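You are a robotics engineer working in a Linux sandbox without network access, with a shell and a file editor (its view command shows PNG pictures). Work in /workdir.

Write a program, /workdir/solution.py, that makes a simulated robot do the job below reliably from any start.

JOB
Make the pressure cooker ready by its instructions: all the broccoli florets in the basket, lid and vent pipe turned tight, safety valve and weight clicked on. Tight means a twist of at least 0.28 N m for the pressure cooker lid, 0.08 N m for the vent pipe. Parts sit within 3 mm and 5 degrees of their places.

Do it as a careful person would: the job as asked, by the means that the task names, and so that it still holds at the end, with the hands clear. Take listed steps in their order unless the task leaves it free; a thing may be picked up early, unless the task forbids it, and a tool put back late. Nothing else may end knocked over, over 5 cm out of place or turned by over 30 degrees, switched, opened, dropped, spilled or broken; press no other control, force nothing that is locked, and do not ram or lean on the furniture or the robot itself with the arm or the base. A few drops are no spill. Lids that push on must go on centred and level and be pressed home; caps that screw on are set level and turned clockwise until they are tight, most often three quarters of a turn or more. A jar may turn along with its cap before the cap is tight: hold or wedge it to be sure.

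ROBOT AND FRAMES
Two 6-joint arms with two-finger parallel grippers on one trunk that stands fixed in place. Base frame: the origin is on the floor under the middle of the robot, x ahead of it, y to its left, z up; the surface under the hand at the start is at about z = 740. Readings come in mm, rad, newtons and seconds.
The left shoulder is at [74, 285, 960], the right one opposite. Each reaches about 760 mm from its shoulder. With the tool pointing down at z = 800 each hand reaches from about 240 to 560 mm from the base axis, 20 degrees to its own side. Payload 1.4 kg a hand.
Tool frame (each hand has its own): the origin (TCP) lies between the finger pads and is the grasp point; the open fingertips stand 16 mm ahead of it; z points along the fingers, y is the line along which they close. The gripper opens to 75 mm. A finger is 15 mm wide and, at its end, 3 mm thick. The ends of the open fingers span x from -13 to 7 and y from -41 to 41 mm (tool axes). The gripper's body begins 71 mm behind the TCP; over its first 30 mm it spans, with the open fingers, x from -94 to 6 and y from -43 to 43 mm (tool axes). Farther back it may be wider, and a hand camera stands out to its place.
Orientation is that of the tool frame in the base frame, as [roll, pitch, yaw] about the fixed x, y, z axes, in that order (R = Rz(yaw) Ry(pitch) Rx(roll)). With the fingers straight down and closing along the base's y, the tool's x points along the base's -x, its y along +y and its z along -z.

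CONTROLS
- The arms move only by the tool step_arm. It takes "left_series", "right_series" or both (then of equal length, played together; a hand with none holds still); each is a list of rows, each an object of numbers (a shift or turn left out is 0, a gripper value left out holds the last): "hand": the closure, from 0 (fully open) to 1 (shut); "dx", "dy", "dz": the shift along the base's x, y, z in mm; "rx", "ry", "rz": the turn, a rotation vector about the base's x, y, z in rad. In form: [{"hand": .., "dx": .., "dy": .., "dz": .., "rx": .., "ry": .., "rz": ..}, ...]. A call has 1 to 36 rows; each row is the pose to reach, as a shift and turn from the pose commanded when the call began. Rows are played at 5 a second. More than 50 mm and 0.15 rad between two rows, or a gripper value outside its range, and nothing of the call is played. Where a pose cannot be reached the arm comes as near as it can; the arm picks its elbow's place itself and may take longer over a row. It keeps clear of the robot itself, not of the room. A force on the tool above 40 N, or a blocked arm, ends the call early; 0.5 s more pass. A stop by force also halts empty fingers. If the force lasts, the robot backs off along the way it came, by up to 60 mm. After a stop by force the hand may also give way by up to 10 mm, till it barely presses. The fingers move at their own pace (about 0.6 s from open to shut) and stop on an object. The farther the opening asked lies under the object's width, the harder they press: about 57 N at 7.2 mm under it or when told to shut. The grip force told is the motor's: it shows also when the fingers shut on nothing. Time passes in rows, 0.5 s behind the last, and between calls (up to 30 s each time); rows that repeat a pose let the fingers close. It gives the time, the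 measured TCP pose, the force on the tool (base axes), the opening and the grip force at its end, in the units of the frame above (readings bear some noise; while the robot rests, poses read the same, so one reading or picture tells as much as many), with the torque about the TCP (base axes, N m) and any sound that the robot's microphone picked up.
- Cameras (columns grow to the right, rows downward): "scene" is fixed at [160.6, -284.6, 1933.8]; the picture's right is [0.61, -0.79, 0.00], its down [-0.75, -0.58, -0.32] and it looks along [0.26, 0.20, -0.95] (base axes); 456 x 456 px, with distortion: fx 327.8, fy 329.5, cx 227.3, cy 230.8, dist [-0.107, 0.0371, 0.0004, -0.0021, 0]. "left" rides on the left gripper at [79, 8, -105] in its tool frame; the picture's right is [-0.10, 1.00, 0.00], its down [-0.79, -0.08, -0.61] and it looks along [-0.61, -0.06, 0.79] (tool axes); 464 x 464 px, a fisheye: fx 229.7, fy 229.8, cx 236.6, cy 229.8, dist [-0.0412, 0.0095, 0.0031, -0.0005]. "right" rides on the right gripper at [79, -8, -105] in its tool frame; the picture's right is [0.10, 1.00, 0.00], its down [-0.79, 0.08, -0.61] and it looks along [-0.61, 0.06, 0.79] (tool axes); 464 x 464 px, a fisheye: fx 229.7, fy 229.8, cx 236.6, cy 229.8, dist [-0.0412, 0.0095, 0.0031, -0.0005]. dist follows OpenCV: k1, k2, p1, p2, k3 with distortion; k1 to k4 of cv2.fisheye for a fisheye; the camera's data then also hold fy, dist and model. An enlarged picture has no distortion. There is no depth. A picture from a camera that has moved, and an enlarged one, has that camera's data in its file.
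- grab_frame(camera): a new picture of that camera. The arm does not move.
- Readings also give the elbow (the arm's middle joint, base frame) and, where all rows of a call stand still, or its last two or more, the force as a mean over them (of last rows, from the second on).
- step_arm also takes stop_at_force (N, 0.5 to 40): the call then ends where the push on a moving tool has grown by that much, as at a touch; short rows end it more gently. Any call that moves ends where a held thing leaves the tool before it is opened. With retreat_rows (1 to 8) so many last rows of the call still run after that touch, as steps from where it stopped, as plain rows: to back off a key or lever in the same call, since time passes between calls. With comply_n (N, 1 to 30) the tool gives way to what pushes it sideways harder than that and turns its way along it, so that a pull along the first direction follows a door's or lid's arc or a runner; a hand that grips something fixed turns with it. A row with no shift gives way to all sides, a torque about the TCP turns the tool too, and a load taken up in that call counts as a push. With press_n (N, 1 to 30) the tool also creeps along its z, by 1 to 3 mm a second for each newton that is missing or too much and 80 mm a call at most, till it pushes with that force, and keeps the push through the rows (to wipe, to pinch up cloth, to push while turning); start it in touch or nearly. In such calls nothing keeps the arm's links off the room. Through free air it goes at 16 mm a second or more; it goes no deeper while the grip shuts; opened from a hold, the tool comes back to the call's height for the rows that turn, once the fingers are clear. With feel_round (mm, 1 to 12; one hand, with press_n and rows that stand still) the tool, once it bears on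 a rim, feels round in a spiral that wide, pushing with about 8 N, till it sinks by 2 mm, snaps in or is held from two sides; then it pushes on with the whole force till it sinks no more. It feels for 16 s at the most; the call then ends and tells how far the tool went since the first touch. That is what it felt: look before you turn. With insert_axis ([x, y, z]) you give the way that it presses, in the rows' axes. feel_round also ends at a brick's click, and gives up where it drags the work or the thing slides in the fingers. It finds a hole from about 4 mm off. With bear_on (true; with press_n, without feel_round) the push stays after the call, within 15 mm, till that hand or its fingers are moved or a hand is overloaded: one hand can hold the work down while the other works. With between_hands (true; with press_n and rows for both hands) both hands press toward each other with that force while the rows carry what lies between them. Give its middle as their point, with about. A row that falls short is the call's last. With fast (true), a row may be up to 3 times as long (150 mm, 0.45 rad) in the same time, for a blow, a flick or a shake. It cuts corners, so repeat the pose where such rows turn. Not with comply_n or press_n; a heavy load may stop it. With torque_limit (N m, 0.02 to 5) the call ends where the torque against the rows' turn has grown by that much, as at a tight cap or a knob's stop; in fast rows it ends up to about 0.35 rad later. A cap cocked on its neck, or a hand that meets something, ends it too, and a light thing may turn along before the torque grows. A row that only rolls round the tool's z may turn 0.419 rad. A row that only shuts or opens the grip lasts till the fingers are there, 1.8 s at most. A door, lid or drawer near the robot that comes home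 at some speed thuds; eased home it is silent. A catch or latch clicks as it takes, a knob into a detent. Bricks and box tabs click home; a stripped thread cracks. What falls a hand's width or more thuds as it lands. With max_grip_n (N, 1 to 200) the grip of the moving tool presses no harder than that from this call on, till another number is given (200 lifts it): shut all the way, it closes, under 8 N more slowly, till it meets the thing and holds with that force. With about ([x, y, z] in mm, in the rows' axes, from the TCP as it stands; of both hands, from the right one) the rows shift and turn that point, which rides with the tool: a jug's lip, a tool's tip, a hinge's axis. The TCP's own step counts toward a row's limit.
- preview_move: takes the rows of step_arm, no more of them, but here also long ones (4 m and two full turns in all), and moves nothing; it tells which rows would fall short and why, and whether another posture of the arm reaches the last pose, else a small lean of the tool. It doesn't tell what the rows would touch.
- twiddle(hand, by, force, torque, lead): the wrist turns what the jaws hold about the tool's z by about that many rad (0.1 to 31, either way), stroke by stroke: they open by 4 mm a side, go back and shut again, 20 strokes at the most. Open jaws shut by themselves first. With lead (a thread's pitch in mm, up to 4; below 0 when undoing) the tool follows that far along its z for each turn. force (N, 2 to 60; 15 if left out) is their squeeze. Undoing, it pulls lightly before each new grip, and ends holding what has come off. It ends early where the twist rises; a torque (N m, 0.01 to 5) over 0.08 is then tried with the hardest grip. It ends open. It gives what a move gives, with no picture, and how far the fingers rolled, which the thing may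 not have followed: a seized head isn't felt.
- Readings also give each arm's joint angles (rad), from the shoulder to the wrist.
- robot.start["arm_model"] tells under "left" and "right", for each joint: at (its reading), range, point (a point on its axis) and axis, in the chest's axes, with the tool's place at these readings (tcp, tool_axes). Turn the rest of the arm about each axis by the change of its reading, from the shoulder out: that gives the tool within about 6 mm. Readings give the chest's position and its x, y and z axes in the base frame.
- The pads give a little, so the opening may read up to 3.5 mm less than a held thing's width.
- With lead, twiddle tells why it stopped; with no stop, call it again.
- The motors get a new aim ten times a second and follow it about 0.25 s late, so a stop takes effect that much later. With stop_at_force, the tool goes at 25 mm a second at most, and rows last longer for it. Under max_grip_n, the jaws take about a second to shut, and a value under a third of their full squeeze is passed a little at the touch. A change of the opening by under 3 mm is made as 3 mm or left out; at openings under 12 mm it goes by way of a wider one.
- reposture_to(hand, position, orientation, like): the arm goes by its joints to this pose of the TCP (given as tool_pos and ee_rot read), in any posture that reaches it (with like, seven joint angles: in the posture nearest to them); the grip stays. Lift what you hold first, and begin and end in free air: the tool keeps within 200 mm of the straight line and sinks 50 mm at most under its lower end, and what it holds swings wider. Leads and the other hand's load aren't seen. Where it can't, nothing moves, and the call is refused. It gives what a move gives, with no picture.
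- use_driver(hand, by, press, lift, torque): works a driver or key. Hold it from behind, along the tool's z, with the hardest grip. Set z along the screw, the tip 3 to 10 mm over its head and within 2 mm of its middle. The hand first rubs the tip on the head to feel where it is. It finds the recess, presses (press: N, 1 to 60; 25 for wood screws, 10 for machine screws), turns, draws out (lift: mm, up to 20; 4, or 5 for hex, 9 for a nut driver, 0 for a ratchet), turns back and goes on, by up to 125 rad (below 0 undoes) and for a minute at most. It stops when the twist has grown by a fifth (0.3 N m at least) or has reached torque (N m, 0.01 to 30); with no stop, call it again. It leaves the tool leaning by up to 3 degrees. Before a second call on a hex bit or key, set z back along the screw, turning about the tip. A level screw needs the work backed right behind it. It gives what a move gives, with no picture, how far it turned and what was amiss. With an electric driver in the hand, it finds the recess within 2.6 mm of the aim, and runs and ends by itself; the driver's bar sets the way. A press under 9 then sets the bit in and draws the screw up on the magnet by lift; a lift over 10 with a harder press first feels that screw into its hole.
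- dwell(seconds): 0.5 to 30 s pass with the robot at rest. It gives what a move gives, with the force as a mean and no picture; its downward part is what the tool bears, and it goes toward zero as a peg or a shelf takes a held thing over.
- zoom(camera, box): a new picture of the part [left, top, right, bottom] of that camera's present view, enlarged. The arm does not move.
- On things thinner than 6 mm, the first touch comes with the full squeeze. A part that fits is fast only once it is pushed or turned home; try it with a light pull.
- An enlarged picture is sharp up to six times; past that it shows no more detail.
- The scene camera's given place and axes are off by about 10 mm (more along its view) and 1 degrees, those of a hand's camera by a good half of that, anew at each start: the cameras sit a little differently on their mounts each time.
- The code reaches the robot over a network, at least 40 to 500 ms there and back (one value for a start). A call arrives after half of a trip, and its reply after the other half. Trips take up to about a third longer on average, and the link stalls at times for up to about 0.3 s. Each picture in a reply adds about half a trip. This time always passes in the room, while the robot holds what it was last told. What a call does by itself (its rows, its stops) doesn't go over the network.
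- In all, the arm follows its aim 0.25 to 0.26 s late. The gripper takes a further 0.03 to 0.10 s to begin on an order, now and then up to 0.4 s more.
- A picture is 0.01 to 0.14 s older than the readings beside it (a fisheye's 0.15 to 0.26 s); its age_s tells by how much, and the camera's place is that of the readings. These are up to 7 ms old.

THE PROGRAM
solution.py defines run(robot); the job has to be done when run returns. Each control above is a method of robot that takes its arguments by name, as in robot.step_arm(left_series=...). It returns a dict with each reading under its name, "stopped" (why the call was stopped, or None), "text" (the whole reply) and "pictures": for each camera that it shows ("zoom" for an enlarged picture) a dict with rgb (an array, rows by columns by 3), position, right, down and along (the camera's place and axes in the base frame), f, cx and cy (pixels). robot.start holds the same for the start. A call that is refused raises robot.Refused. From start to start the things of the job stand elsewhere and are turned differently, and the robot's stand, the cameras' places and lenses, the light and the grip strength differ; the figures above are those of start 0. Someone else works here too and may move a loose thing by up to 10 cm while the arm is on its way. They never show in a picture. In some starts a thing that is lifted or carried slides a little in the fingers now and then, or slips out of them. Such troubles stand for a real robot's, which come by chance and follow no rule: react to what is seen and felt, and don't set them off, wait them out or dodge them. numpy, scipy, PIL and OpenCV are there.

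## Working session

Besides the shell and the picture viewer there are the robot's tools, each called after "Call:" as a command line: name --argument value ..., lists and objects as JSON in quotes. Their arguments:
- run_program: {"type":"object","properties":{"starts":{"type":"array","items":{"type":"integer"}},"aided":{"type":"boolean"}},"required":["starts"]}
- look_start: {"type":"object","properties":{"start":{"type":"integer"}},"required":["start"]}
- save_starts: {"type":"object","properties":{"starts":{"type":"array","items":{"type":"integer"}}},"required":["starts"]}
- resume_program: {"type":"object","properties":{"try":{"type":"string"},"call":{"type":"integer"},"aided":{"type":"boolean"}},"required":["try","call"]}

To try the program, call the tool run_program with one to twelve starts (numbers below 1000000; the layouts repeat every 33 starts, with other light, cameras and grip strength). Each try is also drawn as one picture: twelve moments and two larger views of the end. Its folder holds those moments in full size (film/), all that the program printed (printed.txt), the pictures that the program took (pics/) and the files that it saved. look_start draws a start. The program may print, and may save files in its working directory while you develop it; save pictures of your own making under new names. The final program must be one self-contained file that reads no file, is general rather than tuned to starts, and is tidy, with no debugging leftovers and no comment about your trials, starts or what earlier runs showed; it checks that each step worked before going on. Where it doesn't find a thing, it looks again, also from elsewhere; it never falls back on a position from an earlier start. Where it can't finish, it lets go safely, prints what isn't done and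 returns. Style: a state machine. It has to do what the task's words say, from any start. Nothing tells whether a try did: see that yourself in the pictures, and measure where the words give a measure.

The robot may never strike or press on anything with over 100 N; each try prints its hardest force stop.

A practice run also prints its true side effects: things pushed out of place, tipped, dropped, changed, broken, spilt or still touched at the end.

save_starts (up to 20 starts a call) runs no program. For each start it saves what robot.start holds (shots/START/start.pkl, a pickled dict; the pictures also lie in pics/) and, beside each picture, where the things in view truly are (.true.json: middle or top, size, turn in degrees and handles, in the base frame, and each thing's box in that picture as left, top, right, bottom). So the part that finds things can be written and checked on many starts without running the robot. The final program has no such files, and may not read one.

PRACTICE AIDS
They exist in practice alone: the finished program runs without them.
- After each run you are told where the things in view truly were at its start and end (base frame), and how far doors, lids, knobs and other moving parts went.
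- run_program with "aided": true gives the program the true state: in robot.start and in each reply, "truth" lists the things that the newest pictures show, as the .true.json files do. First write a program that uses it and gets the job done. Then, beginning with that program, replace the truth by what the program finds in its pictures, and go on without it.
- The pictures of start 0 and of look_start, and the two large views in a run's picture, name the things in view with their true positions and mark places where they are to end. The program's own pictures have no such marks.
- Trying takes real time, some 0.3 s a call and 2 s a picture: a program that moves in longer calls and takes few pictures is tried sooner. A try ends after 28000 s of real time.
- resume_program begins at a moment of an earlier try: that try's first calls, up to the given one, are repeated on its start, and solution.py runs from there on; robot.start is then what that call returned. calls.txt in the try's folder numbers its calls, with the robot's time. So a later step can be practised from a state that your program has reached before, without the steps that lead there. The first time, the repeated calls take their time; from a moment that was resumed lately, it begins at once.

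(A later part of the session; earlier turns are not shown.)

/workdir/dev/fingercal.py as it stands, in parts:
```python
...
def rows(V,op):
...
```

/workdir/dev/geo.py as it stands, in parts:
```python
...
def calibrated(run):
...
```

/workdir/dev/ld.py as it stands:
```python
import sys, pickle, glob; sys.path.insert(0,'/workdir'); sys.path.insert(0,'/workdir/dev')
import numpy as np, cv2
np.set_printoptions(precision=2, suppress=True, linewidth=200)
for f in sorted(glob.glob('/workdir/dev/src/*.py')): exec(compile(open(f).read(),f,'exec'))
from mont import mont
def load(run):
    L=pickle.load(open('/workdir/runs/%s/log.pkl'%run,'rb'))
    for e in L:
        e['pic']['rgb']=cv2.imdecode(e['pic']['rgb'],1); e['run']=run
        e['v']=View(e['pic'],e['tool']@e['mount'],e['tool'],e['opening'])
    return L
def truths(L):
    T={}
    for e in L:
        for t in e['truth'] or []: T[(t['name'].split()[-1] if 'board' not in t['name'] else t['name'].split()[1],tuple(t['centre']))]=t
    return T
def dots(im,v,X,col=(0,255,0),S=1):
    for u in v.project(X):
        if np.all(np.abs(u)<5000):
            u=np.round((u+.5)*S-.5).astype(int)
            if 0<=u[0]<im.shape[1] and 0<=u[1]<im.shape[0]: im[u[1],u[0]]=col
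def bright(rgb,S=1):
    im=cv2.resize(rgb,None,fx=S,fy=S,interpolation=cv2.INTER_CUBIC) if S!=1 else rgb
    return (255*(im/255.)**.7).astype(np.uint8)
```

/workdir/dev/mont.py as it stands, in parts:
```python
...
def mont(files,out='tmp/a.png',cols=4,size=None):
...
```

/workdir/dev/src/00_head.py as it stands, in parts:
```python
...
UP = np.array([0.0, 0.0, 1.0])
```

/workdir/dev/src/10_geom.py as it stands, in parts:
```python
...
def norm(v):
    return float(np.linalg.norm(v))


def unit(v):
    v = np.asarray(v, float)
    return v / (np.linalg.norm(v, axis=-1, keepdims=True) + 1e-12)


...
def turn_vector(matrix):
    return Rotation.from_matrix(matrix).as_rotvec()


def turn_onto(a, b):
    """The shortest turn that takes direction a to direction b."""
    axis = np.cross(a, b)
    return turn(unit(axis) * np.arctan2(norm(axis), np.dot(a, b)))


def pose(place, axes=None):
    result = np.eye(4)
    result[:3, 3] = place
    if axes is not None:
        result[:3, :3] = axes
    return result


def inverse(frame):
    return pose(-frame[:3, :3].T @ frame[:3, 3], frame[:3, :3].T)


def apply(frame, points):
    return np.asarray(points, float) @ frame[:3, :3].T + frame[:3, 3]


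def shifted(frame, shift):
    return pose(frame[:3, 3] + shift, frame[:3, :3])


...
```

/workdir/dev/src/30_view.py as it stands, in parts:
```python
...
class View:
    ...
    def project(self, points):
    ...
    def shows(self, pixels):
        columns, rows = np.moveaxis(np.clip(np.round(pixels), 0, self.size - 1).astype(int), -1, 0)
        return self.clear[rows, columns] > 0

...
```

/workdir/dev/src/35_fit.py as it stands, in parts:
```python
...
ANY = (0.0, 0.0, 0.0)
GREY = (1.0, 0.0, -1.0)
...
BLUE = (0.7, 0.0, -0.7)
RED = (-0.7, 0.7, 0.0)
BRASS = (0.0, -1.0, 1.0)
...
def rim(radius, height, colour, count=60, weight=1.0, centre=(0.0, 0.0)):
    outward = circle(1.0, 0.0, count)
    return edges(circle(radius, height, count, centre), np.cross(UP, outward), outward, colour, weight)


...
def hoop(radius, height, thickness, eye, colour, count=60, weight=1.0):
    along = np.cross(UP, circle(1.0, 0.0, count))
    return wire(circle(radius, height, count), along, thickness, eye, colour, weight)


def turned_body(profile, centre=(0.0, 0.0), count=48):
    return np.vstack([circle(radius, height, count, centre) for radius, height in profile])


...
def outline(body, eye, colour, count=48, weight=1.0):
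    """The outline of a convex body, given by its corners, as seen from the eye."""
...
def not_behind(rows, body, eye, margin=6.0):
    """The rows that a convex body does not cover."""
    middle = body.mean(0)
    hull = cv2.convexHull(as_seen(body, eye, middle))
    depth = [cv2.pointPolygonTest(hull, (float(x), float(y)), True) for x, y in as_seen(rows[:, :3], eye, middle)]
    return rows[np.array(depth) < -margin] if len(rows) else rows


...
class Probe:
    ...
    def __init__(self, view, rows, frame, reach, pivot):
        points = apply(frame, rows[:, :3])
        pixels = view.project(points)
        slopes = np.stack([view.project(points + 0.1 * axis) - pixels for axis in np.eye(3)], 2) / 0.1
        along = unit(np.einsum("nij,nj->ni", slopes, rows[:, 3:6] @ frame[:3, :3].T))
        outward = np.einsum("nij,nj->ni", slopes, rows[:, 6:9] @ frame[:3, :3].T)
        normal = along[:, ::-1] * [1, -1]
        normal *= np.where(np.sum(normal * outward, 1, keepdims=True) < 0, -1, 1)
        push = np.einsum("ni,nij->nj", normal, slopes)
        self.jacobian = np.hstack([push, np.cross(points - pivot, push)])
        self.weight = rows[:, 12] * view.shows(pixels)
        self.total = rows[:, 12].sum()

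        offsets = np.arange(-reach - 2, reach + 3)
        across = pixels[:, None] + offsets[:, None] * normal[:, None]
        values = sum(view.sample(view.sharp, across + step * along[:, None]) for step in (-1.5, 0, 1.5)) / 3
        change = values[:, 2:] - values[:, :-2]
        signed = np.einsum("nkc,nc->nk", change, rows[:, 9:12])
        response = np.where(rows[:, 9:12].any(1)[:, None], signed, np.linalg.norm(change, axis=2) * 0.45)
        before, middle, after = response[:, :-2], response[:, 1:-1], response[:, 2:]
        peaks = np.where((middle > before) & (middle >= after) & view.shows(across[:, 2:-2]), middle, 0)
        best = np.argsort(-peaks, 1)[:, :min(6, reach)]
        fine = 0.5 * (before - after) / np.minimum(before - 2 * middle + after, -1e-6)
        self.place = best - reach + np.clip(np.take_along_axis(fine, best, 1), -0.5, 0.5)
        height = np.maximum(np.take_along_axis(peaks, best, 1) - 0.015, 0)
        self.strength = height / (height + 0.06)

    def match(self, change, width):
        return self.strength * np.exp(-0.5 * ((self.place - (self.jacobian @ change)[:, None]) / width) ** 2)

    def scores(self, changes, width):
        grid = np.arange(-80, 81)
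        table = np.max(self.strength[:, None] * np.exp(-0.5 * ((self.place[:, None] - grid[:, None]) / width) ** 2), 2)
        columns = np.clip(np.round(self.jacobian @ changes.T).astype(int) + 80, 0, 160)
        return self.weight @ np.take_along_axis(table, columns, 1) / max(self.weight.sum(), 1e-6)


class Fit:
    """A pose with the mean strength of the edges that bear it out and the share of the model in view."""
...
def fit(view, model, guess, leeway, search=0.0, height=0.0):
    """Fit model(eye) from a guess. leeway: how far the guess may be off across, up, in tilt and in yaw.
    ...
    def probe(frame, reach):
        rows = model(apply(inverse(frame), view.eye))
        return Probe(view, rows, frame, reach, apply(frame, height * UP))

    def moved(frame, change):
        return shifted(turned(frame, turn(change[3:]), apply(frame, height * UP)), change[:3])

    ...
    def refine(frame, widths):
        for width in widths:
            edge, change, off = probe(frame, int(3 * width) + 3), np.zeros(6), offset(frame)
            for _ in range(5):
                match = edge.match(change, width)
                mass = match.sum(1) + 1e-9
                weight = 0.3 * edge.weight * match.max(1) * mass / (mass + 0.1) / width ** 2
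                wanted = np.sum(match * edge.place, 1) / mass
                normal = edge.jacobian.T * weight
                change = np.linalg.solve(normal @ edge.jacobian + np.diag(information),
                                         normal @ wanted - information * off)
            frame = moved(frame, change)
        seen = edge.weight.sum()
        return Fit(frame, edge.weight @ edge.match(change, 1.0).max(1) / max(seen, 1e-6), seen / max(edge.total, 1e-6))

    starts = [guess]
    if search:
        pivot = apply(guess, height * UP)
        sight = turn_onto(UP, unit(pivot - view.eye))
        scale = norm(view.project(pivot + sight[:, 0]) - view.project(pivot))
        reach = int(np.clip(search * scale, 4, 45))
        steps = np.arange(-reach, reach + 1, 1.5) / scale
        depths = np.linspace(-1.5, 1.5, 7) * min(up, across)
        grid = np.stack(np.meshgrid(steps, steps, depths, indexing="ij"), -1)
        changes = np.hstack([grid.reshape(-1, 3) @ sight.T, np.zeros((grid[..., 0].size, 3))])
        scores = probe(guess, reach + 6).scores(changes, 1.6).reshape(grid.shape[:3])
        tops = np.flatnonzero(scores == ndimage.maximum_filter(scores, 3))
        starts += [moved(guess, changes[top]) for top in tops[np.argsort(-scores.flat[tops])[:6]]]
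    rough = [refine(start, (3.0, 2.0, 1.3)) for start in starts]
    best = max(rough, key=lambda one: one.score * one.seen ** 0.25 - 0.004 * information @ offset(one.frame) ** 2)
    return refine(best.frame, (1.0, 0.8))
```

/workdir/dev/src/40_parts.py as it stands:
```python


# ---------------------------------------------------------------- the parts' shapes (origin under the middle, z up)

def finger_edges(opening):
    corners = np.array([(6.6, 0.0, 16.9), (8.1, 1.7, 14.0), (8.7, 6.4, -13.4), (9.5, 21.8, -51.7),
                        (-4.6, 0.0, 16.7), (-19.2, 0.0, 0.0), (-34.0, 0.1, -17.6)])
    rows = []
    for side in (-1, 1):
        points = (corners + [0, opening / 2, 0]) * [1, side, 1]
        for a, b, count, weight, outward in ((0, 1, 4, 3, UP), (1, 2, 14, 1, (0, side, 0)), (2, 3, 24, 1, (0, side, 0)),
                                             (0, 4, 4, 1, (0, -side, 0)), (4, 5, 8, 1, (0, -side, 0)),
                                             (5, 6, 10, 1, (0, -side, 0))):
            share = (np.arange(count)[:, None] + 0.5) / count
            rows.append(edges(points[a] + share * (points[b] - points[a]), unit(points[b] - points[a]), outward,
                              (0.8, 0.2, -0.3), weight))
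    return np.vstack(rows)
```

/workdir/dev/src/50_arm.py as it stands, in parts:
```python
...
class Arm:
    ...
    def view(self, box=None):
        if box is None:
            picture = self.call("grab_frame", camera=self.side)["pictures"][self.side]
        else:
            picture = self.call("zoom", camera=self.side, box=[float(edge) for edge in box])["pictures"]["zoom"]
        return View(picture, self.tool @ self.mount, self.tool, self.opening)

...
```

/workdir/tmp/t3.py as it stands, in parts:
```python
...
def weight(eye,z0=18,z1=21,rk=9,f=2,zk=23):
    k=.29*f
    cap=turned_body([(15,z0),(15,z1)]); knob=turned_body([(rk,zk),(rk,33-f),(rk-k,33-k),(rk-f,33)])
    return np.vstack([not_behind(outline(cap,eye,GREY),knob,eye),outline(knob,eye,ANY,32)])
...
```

View /workdir/tmp/a.png

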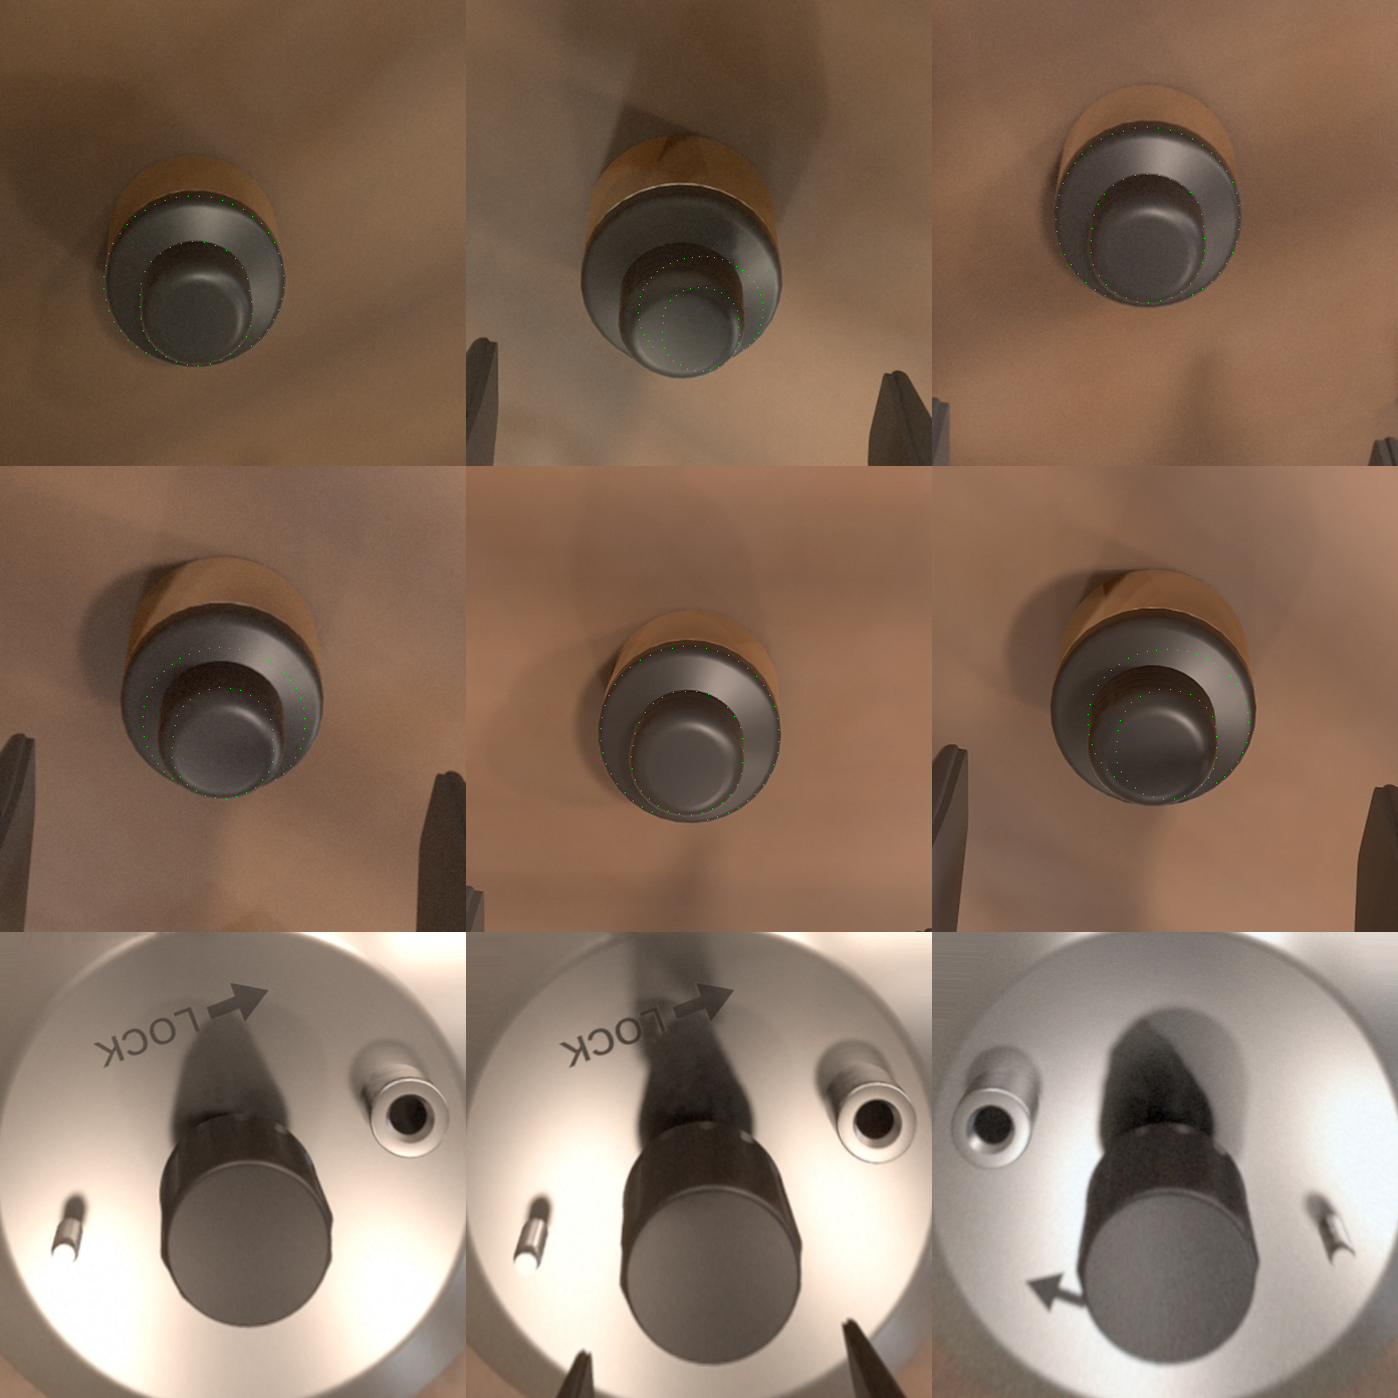

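```bash
cd /workdir && python3 - <<'E'
import re
p='dev/src/35_fit.py'; s=open(p).read()
a=s.index("    starts = [guess]\n"); b=s.index("    rough = [refine")
s=s[:a]+'''    def scanned(depth):
        """The best starting points at one distance from the eye."""
        frame = shifted(guess, depth * sight[:, 2])
        scale = norm(view.project(pivot + depth * sight[:, 2] + sight[:, 0]) - view.project(pivot))
        reach = int(np.clip(search * scale, 4, 45))
        steps = np.arange(-reach, reach + 1, 1.5) / scale
        grid = np.stack(np.meshgrid(steps, steps, [0.0], indexing="ij"), -1)[:, :, 0] @ sight.T
        changes = np.concatenate([grid, 0 * grid], -1)
        edge = probe(frame, reach + 6)
        scores = edge.scores(changes.reshape(-1, 6), 1.8).reshape(grid.shape[:2]) * min(1, 3 * edge.seen)
        tops = np.argwhere(scores == ndimage.maximum_filter(scores, 5))
        return [(scores[i, j], moved(frame, changes[i, j])) for i, j in tops]

    starts = [guess]
    if search:
        pivot = apply(guess, height * UP)
        sight = turn_onto(UP, unit(pivot - view.eye))
        pixels = view.project(apply(guess, model(apply(inverse(guess), view.eye))[:, :3]))
        step = 3.0 * norm(pivot - view.eye) / np.linalg.norm(pixels - pixels.mean(0), axis=1).mean()
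        count = int(np.clip(round(2 * min(up, across) / step), 0, 7))
        found = sum((scanned(k * step) for k in range(-count, count + 1)), [])
        starts += [frame for _, frame in sorted(found, key=lambda one: -one[0])[:6]]
'''+s[b:]
s=s.replace("        self.total = rows[:, 12].sum()\n","        self.seen = self.weight.sum() / max(rows[:, 12].sum(), 1e-6)\n")
s=s.replace('''        seen = edge.weight.sum()
        return Fit(frame, edge.weight @ edge.match(change, 1.0).max(1) / max(seen, 1e-6), seen / max(edge.total, 1e-6))
''','''        return Fit(frame, edge.weight @ edge.match(change, 1.0).max(1) / max(edge.weight.sum(), 1e-6), edge.seen)
''')
s=s.replace('''        grid = np.arange(-80, 81)
        table = np.max(self.strength[:, None] * np.exp(-0.5 * ((self.place[:, None] - grid[:, None]) / width) ** 2), 2)
        columns = np.clip(np.round(self.jacobian @ changes.T).astype(int) + 80, 0, 160)
''','''        grid = np.arange(-60, 61)
        table = np.max(self.strength[:, None] * np.exp(-0.5 * ((self.place[:, None] - grid[:, None]) / width) ** 2), 2)
        columns = np.clip(np.round(self.jacobian @ changes.T).astype(int) + 60, 0, 120)
''')
open(p,'w').write(s)
E
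cat >> dev/src/40_parts.py <<'E'


def rounded(radius, low, high, edge):
    """The profile of a cylinder whose upper edge is rounded."""
    return [(radius, low), (radius, high - edge), (radius - 0.29 * edge, high - 0.29 * edge), (radius - edge, high)]


VALVE_CAP = turned_body([(7.8, 7.1), (8.65, 7.45)] + rounded(9, 8.3, 20, 1.2))
PIPE_NUT = turned_body([(9.81, 0), (9.81, 12)], count=6)
PIPE_TUBE = turned_body([(4.45, 12), (4.45, 32)], count=32)
WEIGHT_CAP = turned_body([(15, 18), (15, 20)])
WEIGHT_KNOB = turned_body(rounded(9, 23, 33, 2))
LID_KNOB = turned_body([(22, 36), (22, 56)])
BASKET_KNOB = turned_body([(9, 56), (9, 73)], count=24)


def valve_edges(eye):
    return outline(VALVE_CAP, eye, RED)


def pipe_edges(eye):
    return np.vstack([not_behind(outline(PIPE_NUT, eye, BRASS), PIPE_TUBE, eye),
                      not_behind(outline(PIPE_TUBE, eye, BRASS, 40), PIPE_NUT, eye)])


def weight_edges(eye):
    return np.vstack([not_behind(outline(WEIGHT_CAP, eye, GREY), WEIGHT_KNOB, eye), outline(WEIGHT_KNOB, eye, ANY, 32)])


def lid_edges(eye):
    return np.vstack([not_behind(rim(97.2, 14, GREY, 90), LID_KNOB, eye), rim(21, 55, ANY, 30)])


def pot_edges(eye):
    return np.vstack([rim(92, 113.5, GREY), rim(77, 110, ANY)])


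def trivet_edges(eye):
    return np.vstack([hoop(70.5, 23, 4, eye, ANY), rim(11, 25, ANY, 16)])


def basket_edges(eye):
    return np.vstack([rim(73, 40, GREY), rim(70, 40, ANY)])


def ring_edges(eye):
    return hoop(82.5, 4.5, 9, eye, BLUE)
E
cat > tmp/t4.py <<'E'
import sys; sys.path.insert(0,'dev')
from geo import *
import time
M={'valve':(valve_edges,14,10),'pipe':(pipe_edges,12,16),'weight':(weight_edges,22,16.5),'lid':(lid_edges,20,29),'pot':(pot_edges,112,57),'trivet':(trivet_edges,23,12.5),'basket':(basket_edges,40,37),'ring':(ring_edges,4.5,4.5)}
OBS={}
for run in ('007_start0','007_start8','007_start11'):
    L=calibrated(run); T={k[0]:t for k,t in truths(L).items()}
    print(run,[k for k in truths(L)])
    for i,e in enumerate(L):
        v=e['v']; n=e['tag']
        names=[n] if n in M else ['lid','pot','trivet','basket','ring'] if n=='survey' else []
        for n in names:
            if n=='pipe' or n not in T: continue
            m,h,c=M[n]; foot=np.array(T[n]['centre'])-c*UP; foot[2]=T[n]['foot_top_z'][0]
            if not v.shows(v.project(foot+h*UP)) and e['tag']=='survey': continue
            t=time.time(); F=fit(v,m,pose(foot-8*UP),(18,18,.05,.01),35,h)
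            if n in('valve','weight'):
                F=fit(L[i+1]['v'],m,F.frame,(4,8,.05,.01),3,h)
            ok=F.score>.45 and F.seen>.5
            print(e['side'],e['tag'],n,round(F.score,2),round(F.seen,2),apply(F.frame,h*UP)-foot-h*UP,np.degrees(F.frame[:2,2]),'%.2fs'%(time.time()-t),'' if ok else 'X')
            if ok: OBS.setdefault((run,e['side']),[]).append(dict(n=n,tag=e['tag'],tool=e['tool'],eye=v.eye,q=e['q'],p=apply(F.frame,h*UP),ax=F.frame[:3,2],true=foot+h*UP))
pickle.dump(OBS,open('tmp/obs.pkl','wb'))
E
time python3 tmp/t4.py
```

```text
007_start0 [('pot', (632.0, 84.0, 797.0)), ('trivet', (430.0, 215.0, 752.0)), ('basket', (385.0, -190.0, 777.0)), ('floret', (330.0, 85.0, 768.0)), ('floret', (265.0, -39.0, 759.0)), ('floret', (359.0, -73.0, 768.0)), ('ring', (502.0, -374.0, 759.0)), ('lid', (571.0, 404.0, 769.0)), ('valve', (292.0, 248.0, 750.0)), ('pipe', (304.0, -307.0, 748.0)), ('weight', (401.0, -542.0, 756.0)), ('prep', (335.0, 10.0, 744.0)), ('drying', (502.0, -374.0, 747.0)), ('holder', (360.0, 360.0, 744.0)), ('leaflet', (777.0, -386.0, 873.0))]
left survey lid 0.72 0.79 [ -4.25 -21.35 -32.68] [ 2.24 -0.06] 0.04s 
left survey trivet 0.71 1.0 [ -6.33 -19.45 -26.46] [2.01 0.26] 0.04s 
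left survey basket 0.62 0.47 [-23.11 -11.45 -10.15] [0.6  1.22] 0.03s X
left survey ring 0.65 0.43 [-30.17 -11.29 -11.47] [-0.    0.01] 0.02s X
left survey lid 0.78 1.0 [ 11.58 -21.18 -21.5 ] [ 1.3  -0.06] 0.04s 
left survey pot 0.6 0.98 [  3.71 -22.79 -20.15] [2.24 0.27] 0.03s 
left survey trivet 0.78 1.0 [  7.4  -18.87 -16.62] [1.52 0.47] 0.04s 
left survey basket 0.65 1.0 [ -6.92 -11.61  -3.88] [1.46 1.78] 0.03s 
left survey ring 0.64 1.0 [-15.14 -10.59  -1.37] [1.65 0.43] 0.01s 
left survey lid 0.65 1.0 [ 16.59 -16.88 -17.46] [0.79 0.51] 0.04s 
left survey pot 0.6 1.0 [  7.36 -18.34 -13.98] [1.61 0.16] 0.04s 
left survey trivet 0.77 1.0 [ 11.16 -14.16 -13.11] [0.74 0.58] 0.11s 
left survey pot 0.65 0.94 [  7.58 -18.28  -8.79] [1.2  1.37] 0.04s 
left survey trivet 0.68 1.0 [ 10.29 -18.19 -10.65] [0.73 0.63] 0.04s 
left survey trivet 0.68 0.9 [  0.23 -24.02 -19.93] [1.31 0.78] 0.04s 
left survey basket 0.68 1.0 [-11.87 -12.2    1.52] [1.82 2.52] 0.02s 
left survey ring 0.6 1.0 [-14.04 -17.81   0.5 ] [ 0.59 -0.33] 0.02s 
right survey trivet 0.57 0.82 [-1.49  5.12 -3.5 ] [0.21 1.02] 0.03s 
right survey basket 0.62 1.0 [6.41 2.51 6.35] [-0.54 -0.  ] 0.04s 
right survey ring 0.78 0.82 [15.37  6.85  4.03] [-1.49 -0.15] 0.05s 
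right survey lid 0.76 1.0 [ -8.15  -5.12 -12.69] [-1.38  0.  ] 0.02s 
right survey trivet 0.64 1.0 [ -0.52  -0.64 -15.29] [0.09 1.33] 0.03s 
right survey basket 0.63 1.0 [ 6.43 -6.18 -1.52] [-0.2   0.89] 0.06s 
right survey ring 0.8 1.0 [ 9.43 -2.97  5.91] [-1.05  1.2 ] 0.04s 
right survey pot 0.59 0.67 [ -9.54   1.54 -26.18] [0.19 1.26] 0.02s 
right survey basket 0.61 0.72 [ -2.53  -8.81 -14.03] [-0.46  0.43] 0.04s 
right survey ring 0.83 1.0 [-2.27 -8.1  -1.63] [0.22 1.89] 0.03s 
right survey basket 0.65 1.0 [-17.89  -6.66  -8.1 ] [ 0.34 -0.08] 0.04s 
right survey ring 0.82 0.82 [-11.72  -0.54  -6.65] [0.76 1.54] 0.03s 
right survey lid 0.76 1.0 [-25.43  -2.03 -16.48] [-0.91 -0.21] 0.02s 
right survey trivet 0.59 1.0 [-15.2   -1.85 -17.96] [0.53 0.66] 0.03s 
right survey basket 0.6 0.96 [-5.46 -7.25 -1.04] [-0.22  0.26] 0.04s 
left valve valve 0.81 1.0 [  4.23 -14.95 -16.71] [0.75 1.57] 0.06s 
left valve valve 0.81 1.0 [-11.77 -13.1  -18.74] [2.08 0.83] 0.07s 
left trivet trivet 0.71 0.91 [  4.48 -12.45 -17.4 ] [0.79 0.81] 0.15s 
left trivet trivet 0.54 0.85 [ -7.96 -14.2  -18.62] [1.25 1.6 ] 0.19s 
left lid lid 0.71 1.0 [ 14.59  -8.91 -14.94] [1.23 0.93] 0.12s 
left lid lid 0.68 0.95 [ 14.79  -9.04 -14.38] [1.43 0.67] 0.15s 
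left pot pot 0.64 1.0 [ 12.86 -12.52  -7.78] [0.65 0.83] 0.15s 
left pot pot 0.63 0.88 [-10.03 -10.7  -21.68] [1.44 1.42] 0.12s 
left basket basket 0.67 1.0 [  1.16 -18.43  -8.09] [1.54 0.94] 0.09s 
right basket basket 0.69 0.95 [ 2.31 -1.51 -4.26] [-0.15  1.19] 0.06s 
right basket basket 0.69 0.88 [ 3.    3.36 -3.57] [-0.74  0.82] 0.10s 
right ring ring 0.84 0.68 [-1.63  0.49 -1.33] [0.11 1.34] 0.07s 
right ring ring 0.82 0.73 [ 0.58  2.71 -0.17] [-0.27  1.37] 0.09s 
right weight weight 0.56 1.0 [-1.82 -4.62 -6.46] [0.83 1.73] 0.10s 
right weight weight 0.57 1.0 [ 1.51 -0.6  -4.06] [0.59 0.75] 0.10s 
007_start8 [('pot', (520.0, 10.0, 797.0)), ('trivet', (389.0, 207.0, 752.0)), ('basket', (431.0, -194.0, 777.0)), ('floret', (330.0, 85.0, 768.0)), ('floret', (329.0, 0.0, 769.0)), ('floret', (330.0, -65.0, 768.0)), ('ring', (537.0, -376.0, 759.0)), ('lid', (646.0, 339.0, 769.0)), ('valve', (371.0, 356.0, 751.0)), ('pipe', (395.0, -352.0, 748.0)), ('weight', (321.0, -392.0, 756.0)), ('prep', (335.0, 10.0, 744.0)), ('drying', (537.0, -376.0, 747.0)), ('holder', (371.0, 356.0, 744.0)), ('leaflet', (794.0, -324.0, 873.0))]
left survey lid 0.69 0.89 [-21.76  26.47 -14.05] [ 0.85 -0.71] 0.04s 
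left survey trivet 0.62 1.0 [-12.26   8.68  -8.3 ] [ 1.09 -0.  ] 0.04s 
left survey basket 0.64 1.0 [ 5.97 20.23  2.06] [0.34 1.92] 0.03s 
left survey ring 0.56 0.75 [23.7  19.65 -7.61] [ 1.15 -0.63] 0.02s 
left survey lid 0.68 1.0 [-13.29   8.53 -15.53] [1.25 0.34] 0.05s 
left survey pot 0.52 0.9 [ 6.34  3.76 -4.7 ] [0.36 0.64] 0.04s 
left survey trivet 0.7 1.0 [-3.37 -7.07 -7.97] [0.89 0.94] 0.05s 
left survey basket 0.59 1.0 [15.24  4.25  9.38] [0.65 2.95] 0.03s 
left survey ring 0.57 1.0 [26.    6.69 10.24] [ 0.42 -0.44] 0.02s 
left survey lid 0.68 1.0 [ 4.1   9.11 -5.32] [0.61 2.2 ] 0.05s 
left survey pot 0.55 0.65 [22.14  6.88  4.47] [ 0.37 -0.11] 0.04s 
left survey trivet 0.67 0.76 [15.2  -6.92 -2.29] [0.05 0.8 ] 0.04s 
left survey lid 0.7 0.32 [  4.53  25.33 -11.81] [1.01 1.33] 0.05s X
left survey trivet 0.53 1.0 [ 16.42   7.51 -10.17] [ 0.79 -0.64] 0.04s 
left survey lid 0.66 0.56 [ -9.68  22.43 -11.12] [1.54 0.31] 0.05s 
left survey trivet 0.58 1.0 [ 1.88  4.89 -9.43] [-0.19  0.05] 0.04s 
left survey basket 0.62 1.0 [21.61 18.76  0.21] [0.42 1.96] 0.02s 
left survey ring 0.51 1.0 [34.7  13.   -4.44] [0.15 1.28] 0.02s 
right survey trivet 0.54 0.46 [-32.03  12.77  -7.93] [-0.57 -0.72] 0.03s X
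right survey basket 0.66 1.0 [-1.1  15.25  8.59] [-0.   -0.16] 0.04s 
right survey ring 0.7 1.0 [21.66 28.8   2.15] [1.1  0.81] 0.04s 
right survey lid 0.62 1.0 [-56.05   8.24 -21.04] [-0.59  1.65] 0.04s 
right survey pot 0.61 0.91 [-17.15   6.45 -13.98] [0.37 2.36] 0.04s 
right survey trivet 0.58 1.0 [-36.58  -5.46 -23.74] [0.46 1.19] 0.03s 
right survey basket 0.58 1.0 [-2.36 -8.01  4.97] [-0.29  0.97] 0.04s 
right survey ring 0.73 1.0 [17.59  3.91  7.97] [-0.5  1.7] 0.04s 
right survey pot 0.53 0.45 [-39.58  13.46 -29.51] [ 1.18 -0.12] 0.04s X
right survey basket 0.59 0.87 [-28.41 -10.   -14.24] [ 0.59 -0.59] 0.05s 
right survey ring 0.78 1.0 [-14.55   0.96  -4.35] [1.04 2.59] 0.04s 
right survey basket 0.63 1.0 [-44.26  14.26   7.64] [ 0.32 -0.49] 0.04s 
right survey ring 0.79 0.65 [-17.57  33.31  -5.46] [-0.01 -0.27] 0.04s 
right survey lid 0.21 0.78 [  3.14  -7.44 -18.06] [ 0.19 -0.69] 0.02s X
right survey trivet 0.31 1.0 [ 16.58   9.07 -17.93] [0.65 0.97] 0.02s X
right survey basket 0.63 0.88 [-24.74   9.55   5.88] [-0.4  -0.24] 0.04s 
left valve valve 0.8 1.0 [ 0.81 -0.06 -7.  ] [ 0.41 -0.1 ] 0.07s 
left valve valve 0.78 1.0 [ 0.91  0.13 -6.26] [-0.36  0.08] 0.07s 
left trivet trivet 0.71 0.9 [-1.86 -0.05 -4.48] [ 0.32 -0.33] 0.11s 
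left trivet trivet 0.63 0.84 [ 0.62  0.05 -4.48] [ 0.19 -0.49] 0.16s 
left lid lid 0.64 0.89 [ 3.87 -2.98 -1.88] [0.55 2.13] 0.12s 
left pot pot 0.59 0.98 [-1.39 -2.05 -0.38] [0.61 2.46] 0.15s 
left pot pot 0.65 0.36 [ 1.69  5.96 -0.34] [0.23 1.1 ] 0.09s X
left basket basket 0.59 1.0 [-4.1  -7.66  1.3 ] [1.54 2.68] 0.11s 
right basket basket 0.58 0.92 [-3.58 -3.06 -0.22] [ 0.57 -0.08] 0.07s 
right basket basket 0.63 0.87 [ 3.28  1.03 -1.32] [ 0.46 -0.2 ] 0.09s 
right ring ring 0.79 0.62 [-5.97  6.11  1.42] [1.2  0.05] 0.06s 
right ring ring 0.73 0.83 [-7.29 14.02  2.44] [ 1.23 -0.85] 0.09s 
right weight weight 0.53 1.0 [-5.01 -2.31 -2.2 ] [0.16 0.3 ] 0.08s 
right weight weight 0.52 1.0 [ 2.54 -1.07 -3.34] [ 0.2 -1.2] 0.08s 
007_start11 [('pot', (620.0, 60.0, 797.0)), ('trivet', (554.0, 275.0, 752.0)), ('basket', (474.0, -146.0, 777.0)), ('floret', (430.0, 135.0, 768.0)), ('floret', (430.0, 60.0, 769.0)), ('floret', (430.0, -15.0, 768.0)), ('ring', (653.0, -333.0, 759.0)), ('lid', (790.0, 476.0, 769.0)), ('valve', (513.0, 461.0, 750.0)), ('pipe', (445.0, -260.0, 748.0)), ('weight', (456.0, -341.0, 756.0)), ('prep', (435.0, 60.0, 744.0)), ('holder', (460.0, 410.0, 744.0)), ('drying', (653.0, -333.0, 747.0)), ('leaflet', (906.0, -287.0, 873.0))]
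left survey trivet 0.32 1.0 [ 18.56  -0.98 -13.26] [ 1.82 -0.39] 0.04s X
left survey basket 0.7 1.0 [ -7.09  31.81 -29.61] [3.48 0.31] 0.03s 
left survey lid 0.15 1.0 [-24.49   4.03 -29.  ] [-1.1   0.45] 0.04s X
left survey pot 0.64 1.0 [ -9.7   10.99 -29.47] [4.95 1.47] 0.03s 
left survey trivet 0.75 1.0 [-23.7    4.62 -33.47] [4.21 1.71] 0.10s 
left survey basket 0.71 1.0 [-4.06  0.04 -8.84] [4.16 3.07] 0.05s 
left survey ring 0.68 1.0 [  5.06   8.4  -18.51] [3.66 1.2 ] 0.02s 
left survey lid 0.73 1.0 [-11.87  -1.09 -38.91] [2.05 3.32] 0.04s 
left survey pot 0.67 1.0 [11.97 -2.38 -0.6 ] [3.24 3.35] 0.04s 
left survey trivet 0.75 1.0 [  1.68 -14.74 -14.87] [2.21 3.25] 0.06s 
left survey pot 0.68 1.0 [27.59  7.62  3.83] [2.76 2.88] 0.02s 
left survey trivet 0.65 1.0 [14.49 -5.21 -9.63] [1.28 1.19] 0.02s 
left survey trivet 0.68 0.92 [-14.34   8.47 -32.5 ] [2.31 1.19] 0.04s 
left survey basket 0.72 1.0 [ 9.7   5.52 -5.39] [3.43 2.95] 0.02s 
left survey ring 0.62 0.69 [ 22.8   20.55 -12.21] [1.66 0.23] 0.02s 
right survey trivet 0.56 1.0 [-5.75 19.53 15.36] [ 0.37 -0.93] 0.03s 
right survey basket 0.67 0.82 [ -1.08  28.43 -15.41] [-0.75 -1.79] 0.03s 
right survey ring 0.76 1.0 [  0.15  31.95 -28.05] [-0.1 -3.2] 0.03s 
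right survey lid 0.8 0.37 [ 2.5  13.27 36.7 ] [-0.55 -2.89] 0.03s X
right survey pot 0.66 0.62 [11.63 16.7   9.44] [-0.72 -1.86] 0.04s 
right survey trivet 0.57 1.0 [ 9.72 13.95 21.41] [-0.35 -1.24] 0.03s 
right survey basket 0.63 1.0 [15.43 16.68  2.06] [-0.32 -2.19] 0.05s 
right survey ring 0.79 1.0 [20.24 23.11 -4.65] [-2.03 -2.52] 0.03s 
right survey pot 0.74 0.62 [ 8.95 -6.21  9.96] [-1.89  0.2 ] 0.02s 
right survey basket 0.65 1.0 [20.17 -5.48  1.23] [-2.16 -1.38] 0.04s 
right survey ring 0.8 0.98 [21.5  -1.53  9.65] [-2.95 -0.56] 0.03s 
right survey basket 0.68 1.0 [ 11.84 -14.91  -0.35] [-2.77 -0.92] 0.04s 
right survey ring 0.79 0.45 [  8.36 -13.76  10.63] [-2.27 -0.68] 0.03s X
right survey trivet 0.59 1.0 [11.81  6.02 15.68] [ 0.46 -0.7 ] 0.02s 
right survey basket 0.64 0.64 [ 9.01  6.02 -0.06] [-1.14 -0.46] 0.04s 
right survey ring 0.8 0.69 [5.34 9.83 2.13] [-1.44 -1.51] 0.03s 
left valve valve 0.81 1.0 [-4.94 -4.93 -2.09] [0.85 2.47] 0.06s 
left valve valve 0.77 1.0 [-0.11 -0.7   0.35] [1.36 0.71] 0.06s 
left trivet trivet 0.72 0.96 [-6.43  0.15 -4.21] [2.89 1.8 ] 0.09s 
left trivet trivet 0.63 0.89 [-2.9   0.2  -7.94] [2.53 2.08] 0.12s 
left pot pot 0.63 1.0 [ -3.41   4.91 -12.52] [4.49 2.68] 0.15s 
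left pot pot 0.64 0.89 [ -3.5   15.06 -15.91] [4.02 0.95] 0.09s 
left basket basket 0.72 1.0 [ -5.15   9.95 -12.43] [5.49 0.94] 0.09s 
right basket basket 0.71 0.92 [ 10.15   9.91 -17.74] [-0.94 -2.1 ] 0.09s 
right basket basket 0.79 0.86 [  6.07  12.8  -19.44] [-1.03 -2.64] 0.12s 
right ring ring 0.81 0.75 [13.54 -2.49 -6.63] [-3.   -1.49] 0.07s 
right ring ring 0.8 0.82 [10.73  2.43 -9.44] [-2.73 -2.01] 0.10s 
right weight weight 0.62 1.0 [ 12.49  -3.68 -21.93] [-3.36 -1.47] 0.09s 
right weight weight 0.58 1.0 [  9.51   3.67 -21.96] [-2.36 -2.25] 0.09s 
real	0m10.245s
user	0m17.157s
sys	0m0.149s
```

```bash
cd /workdir && cat > tmp/t5.py <<'E'
import sys; sys.path.insert(0,'dev')
from geo import *
ims=[]
for run in ('007_start0','007_start8','007_start11'):
    L=load(run)
    for e in L:
        if e['tag']=='tips75':
            m=lambda eye:finger_edges(e['opening'])
            F=fit(e['v'],m,e['tool'],(12,12,.008,.008),search=9)
            D=inverse(e['tool'])@F.frame
            print(run,e['side'],e['opening'],round(F.score,2),round(F.seen,2),D[:3,3],np.degrees(turn_vector(D[:3,:3])))
            im=bright(e['v'].rgb,1); 
            dots(im,e['v'],apply(F.frame,m(0)[:,:3])); dots(im,e['v'],apply(e['tool'],m(0)[:,:3]),(255,0,0)); im[e['v'].clear==0,2]+=30; ims.append(im)
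mont(ims,cols=3,size=560)
E
time python3 tmp/t5.py
```

```text
007_start0 left 75.1 0.26 0.44 [  7.96  10.41 -12.47] [ 0.15 -0.01 -0.23]
007_start0 right 75.1 0.61 0.31 [-8.09 -0.19  3.72] [ 0.06 -0.08 -0.05]
007_start8 left 75.0 0.7 0.38 [ 4.94  0.73 -7.49] [-0.37  0.11  0.24]
007_start8 right 75.0 0.34 0.57 [-2.63  1.04  8.98] [ 0.01  0.12 -0.14]
007_start11 left 75.2 0.67 0.49 [-12.42  -2.21  15.63] [-0.21 -0.12  0.41]
007_start11 right 75.2 0.51 0.29 [  6.72   1.13 -13.1 ] [-0.04  0.    0.03]
real	0m3.866s
user	0m4.633s
sys	0m0.123s
```

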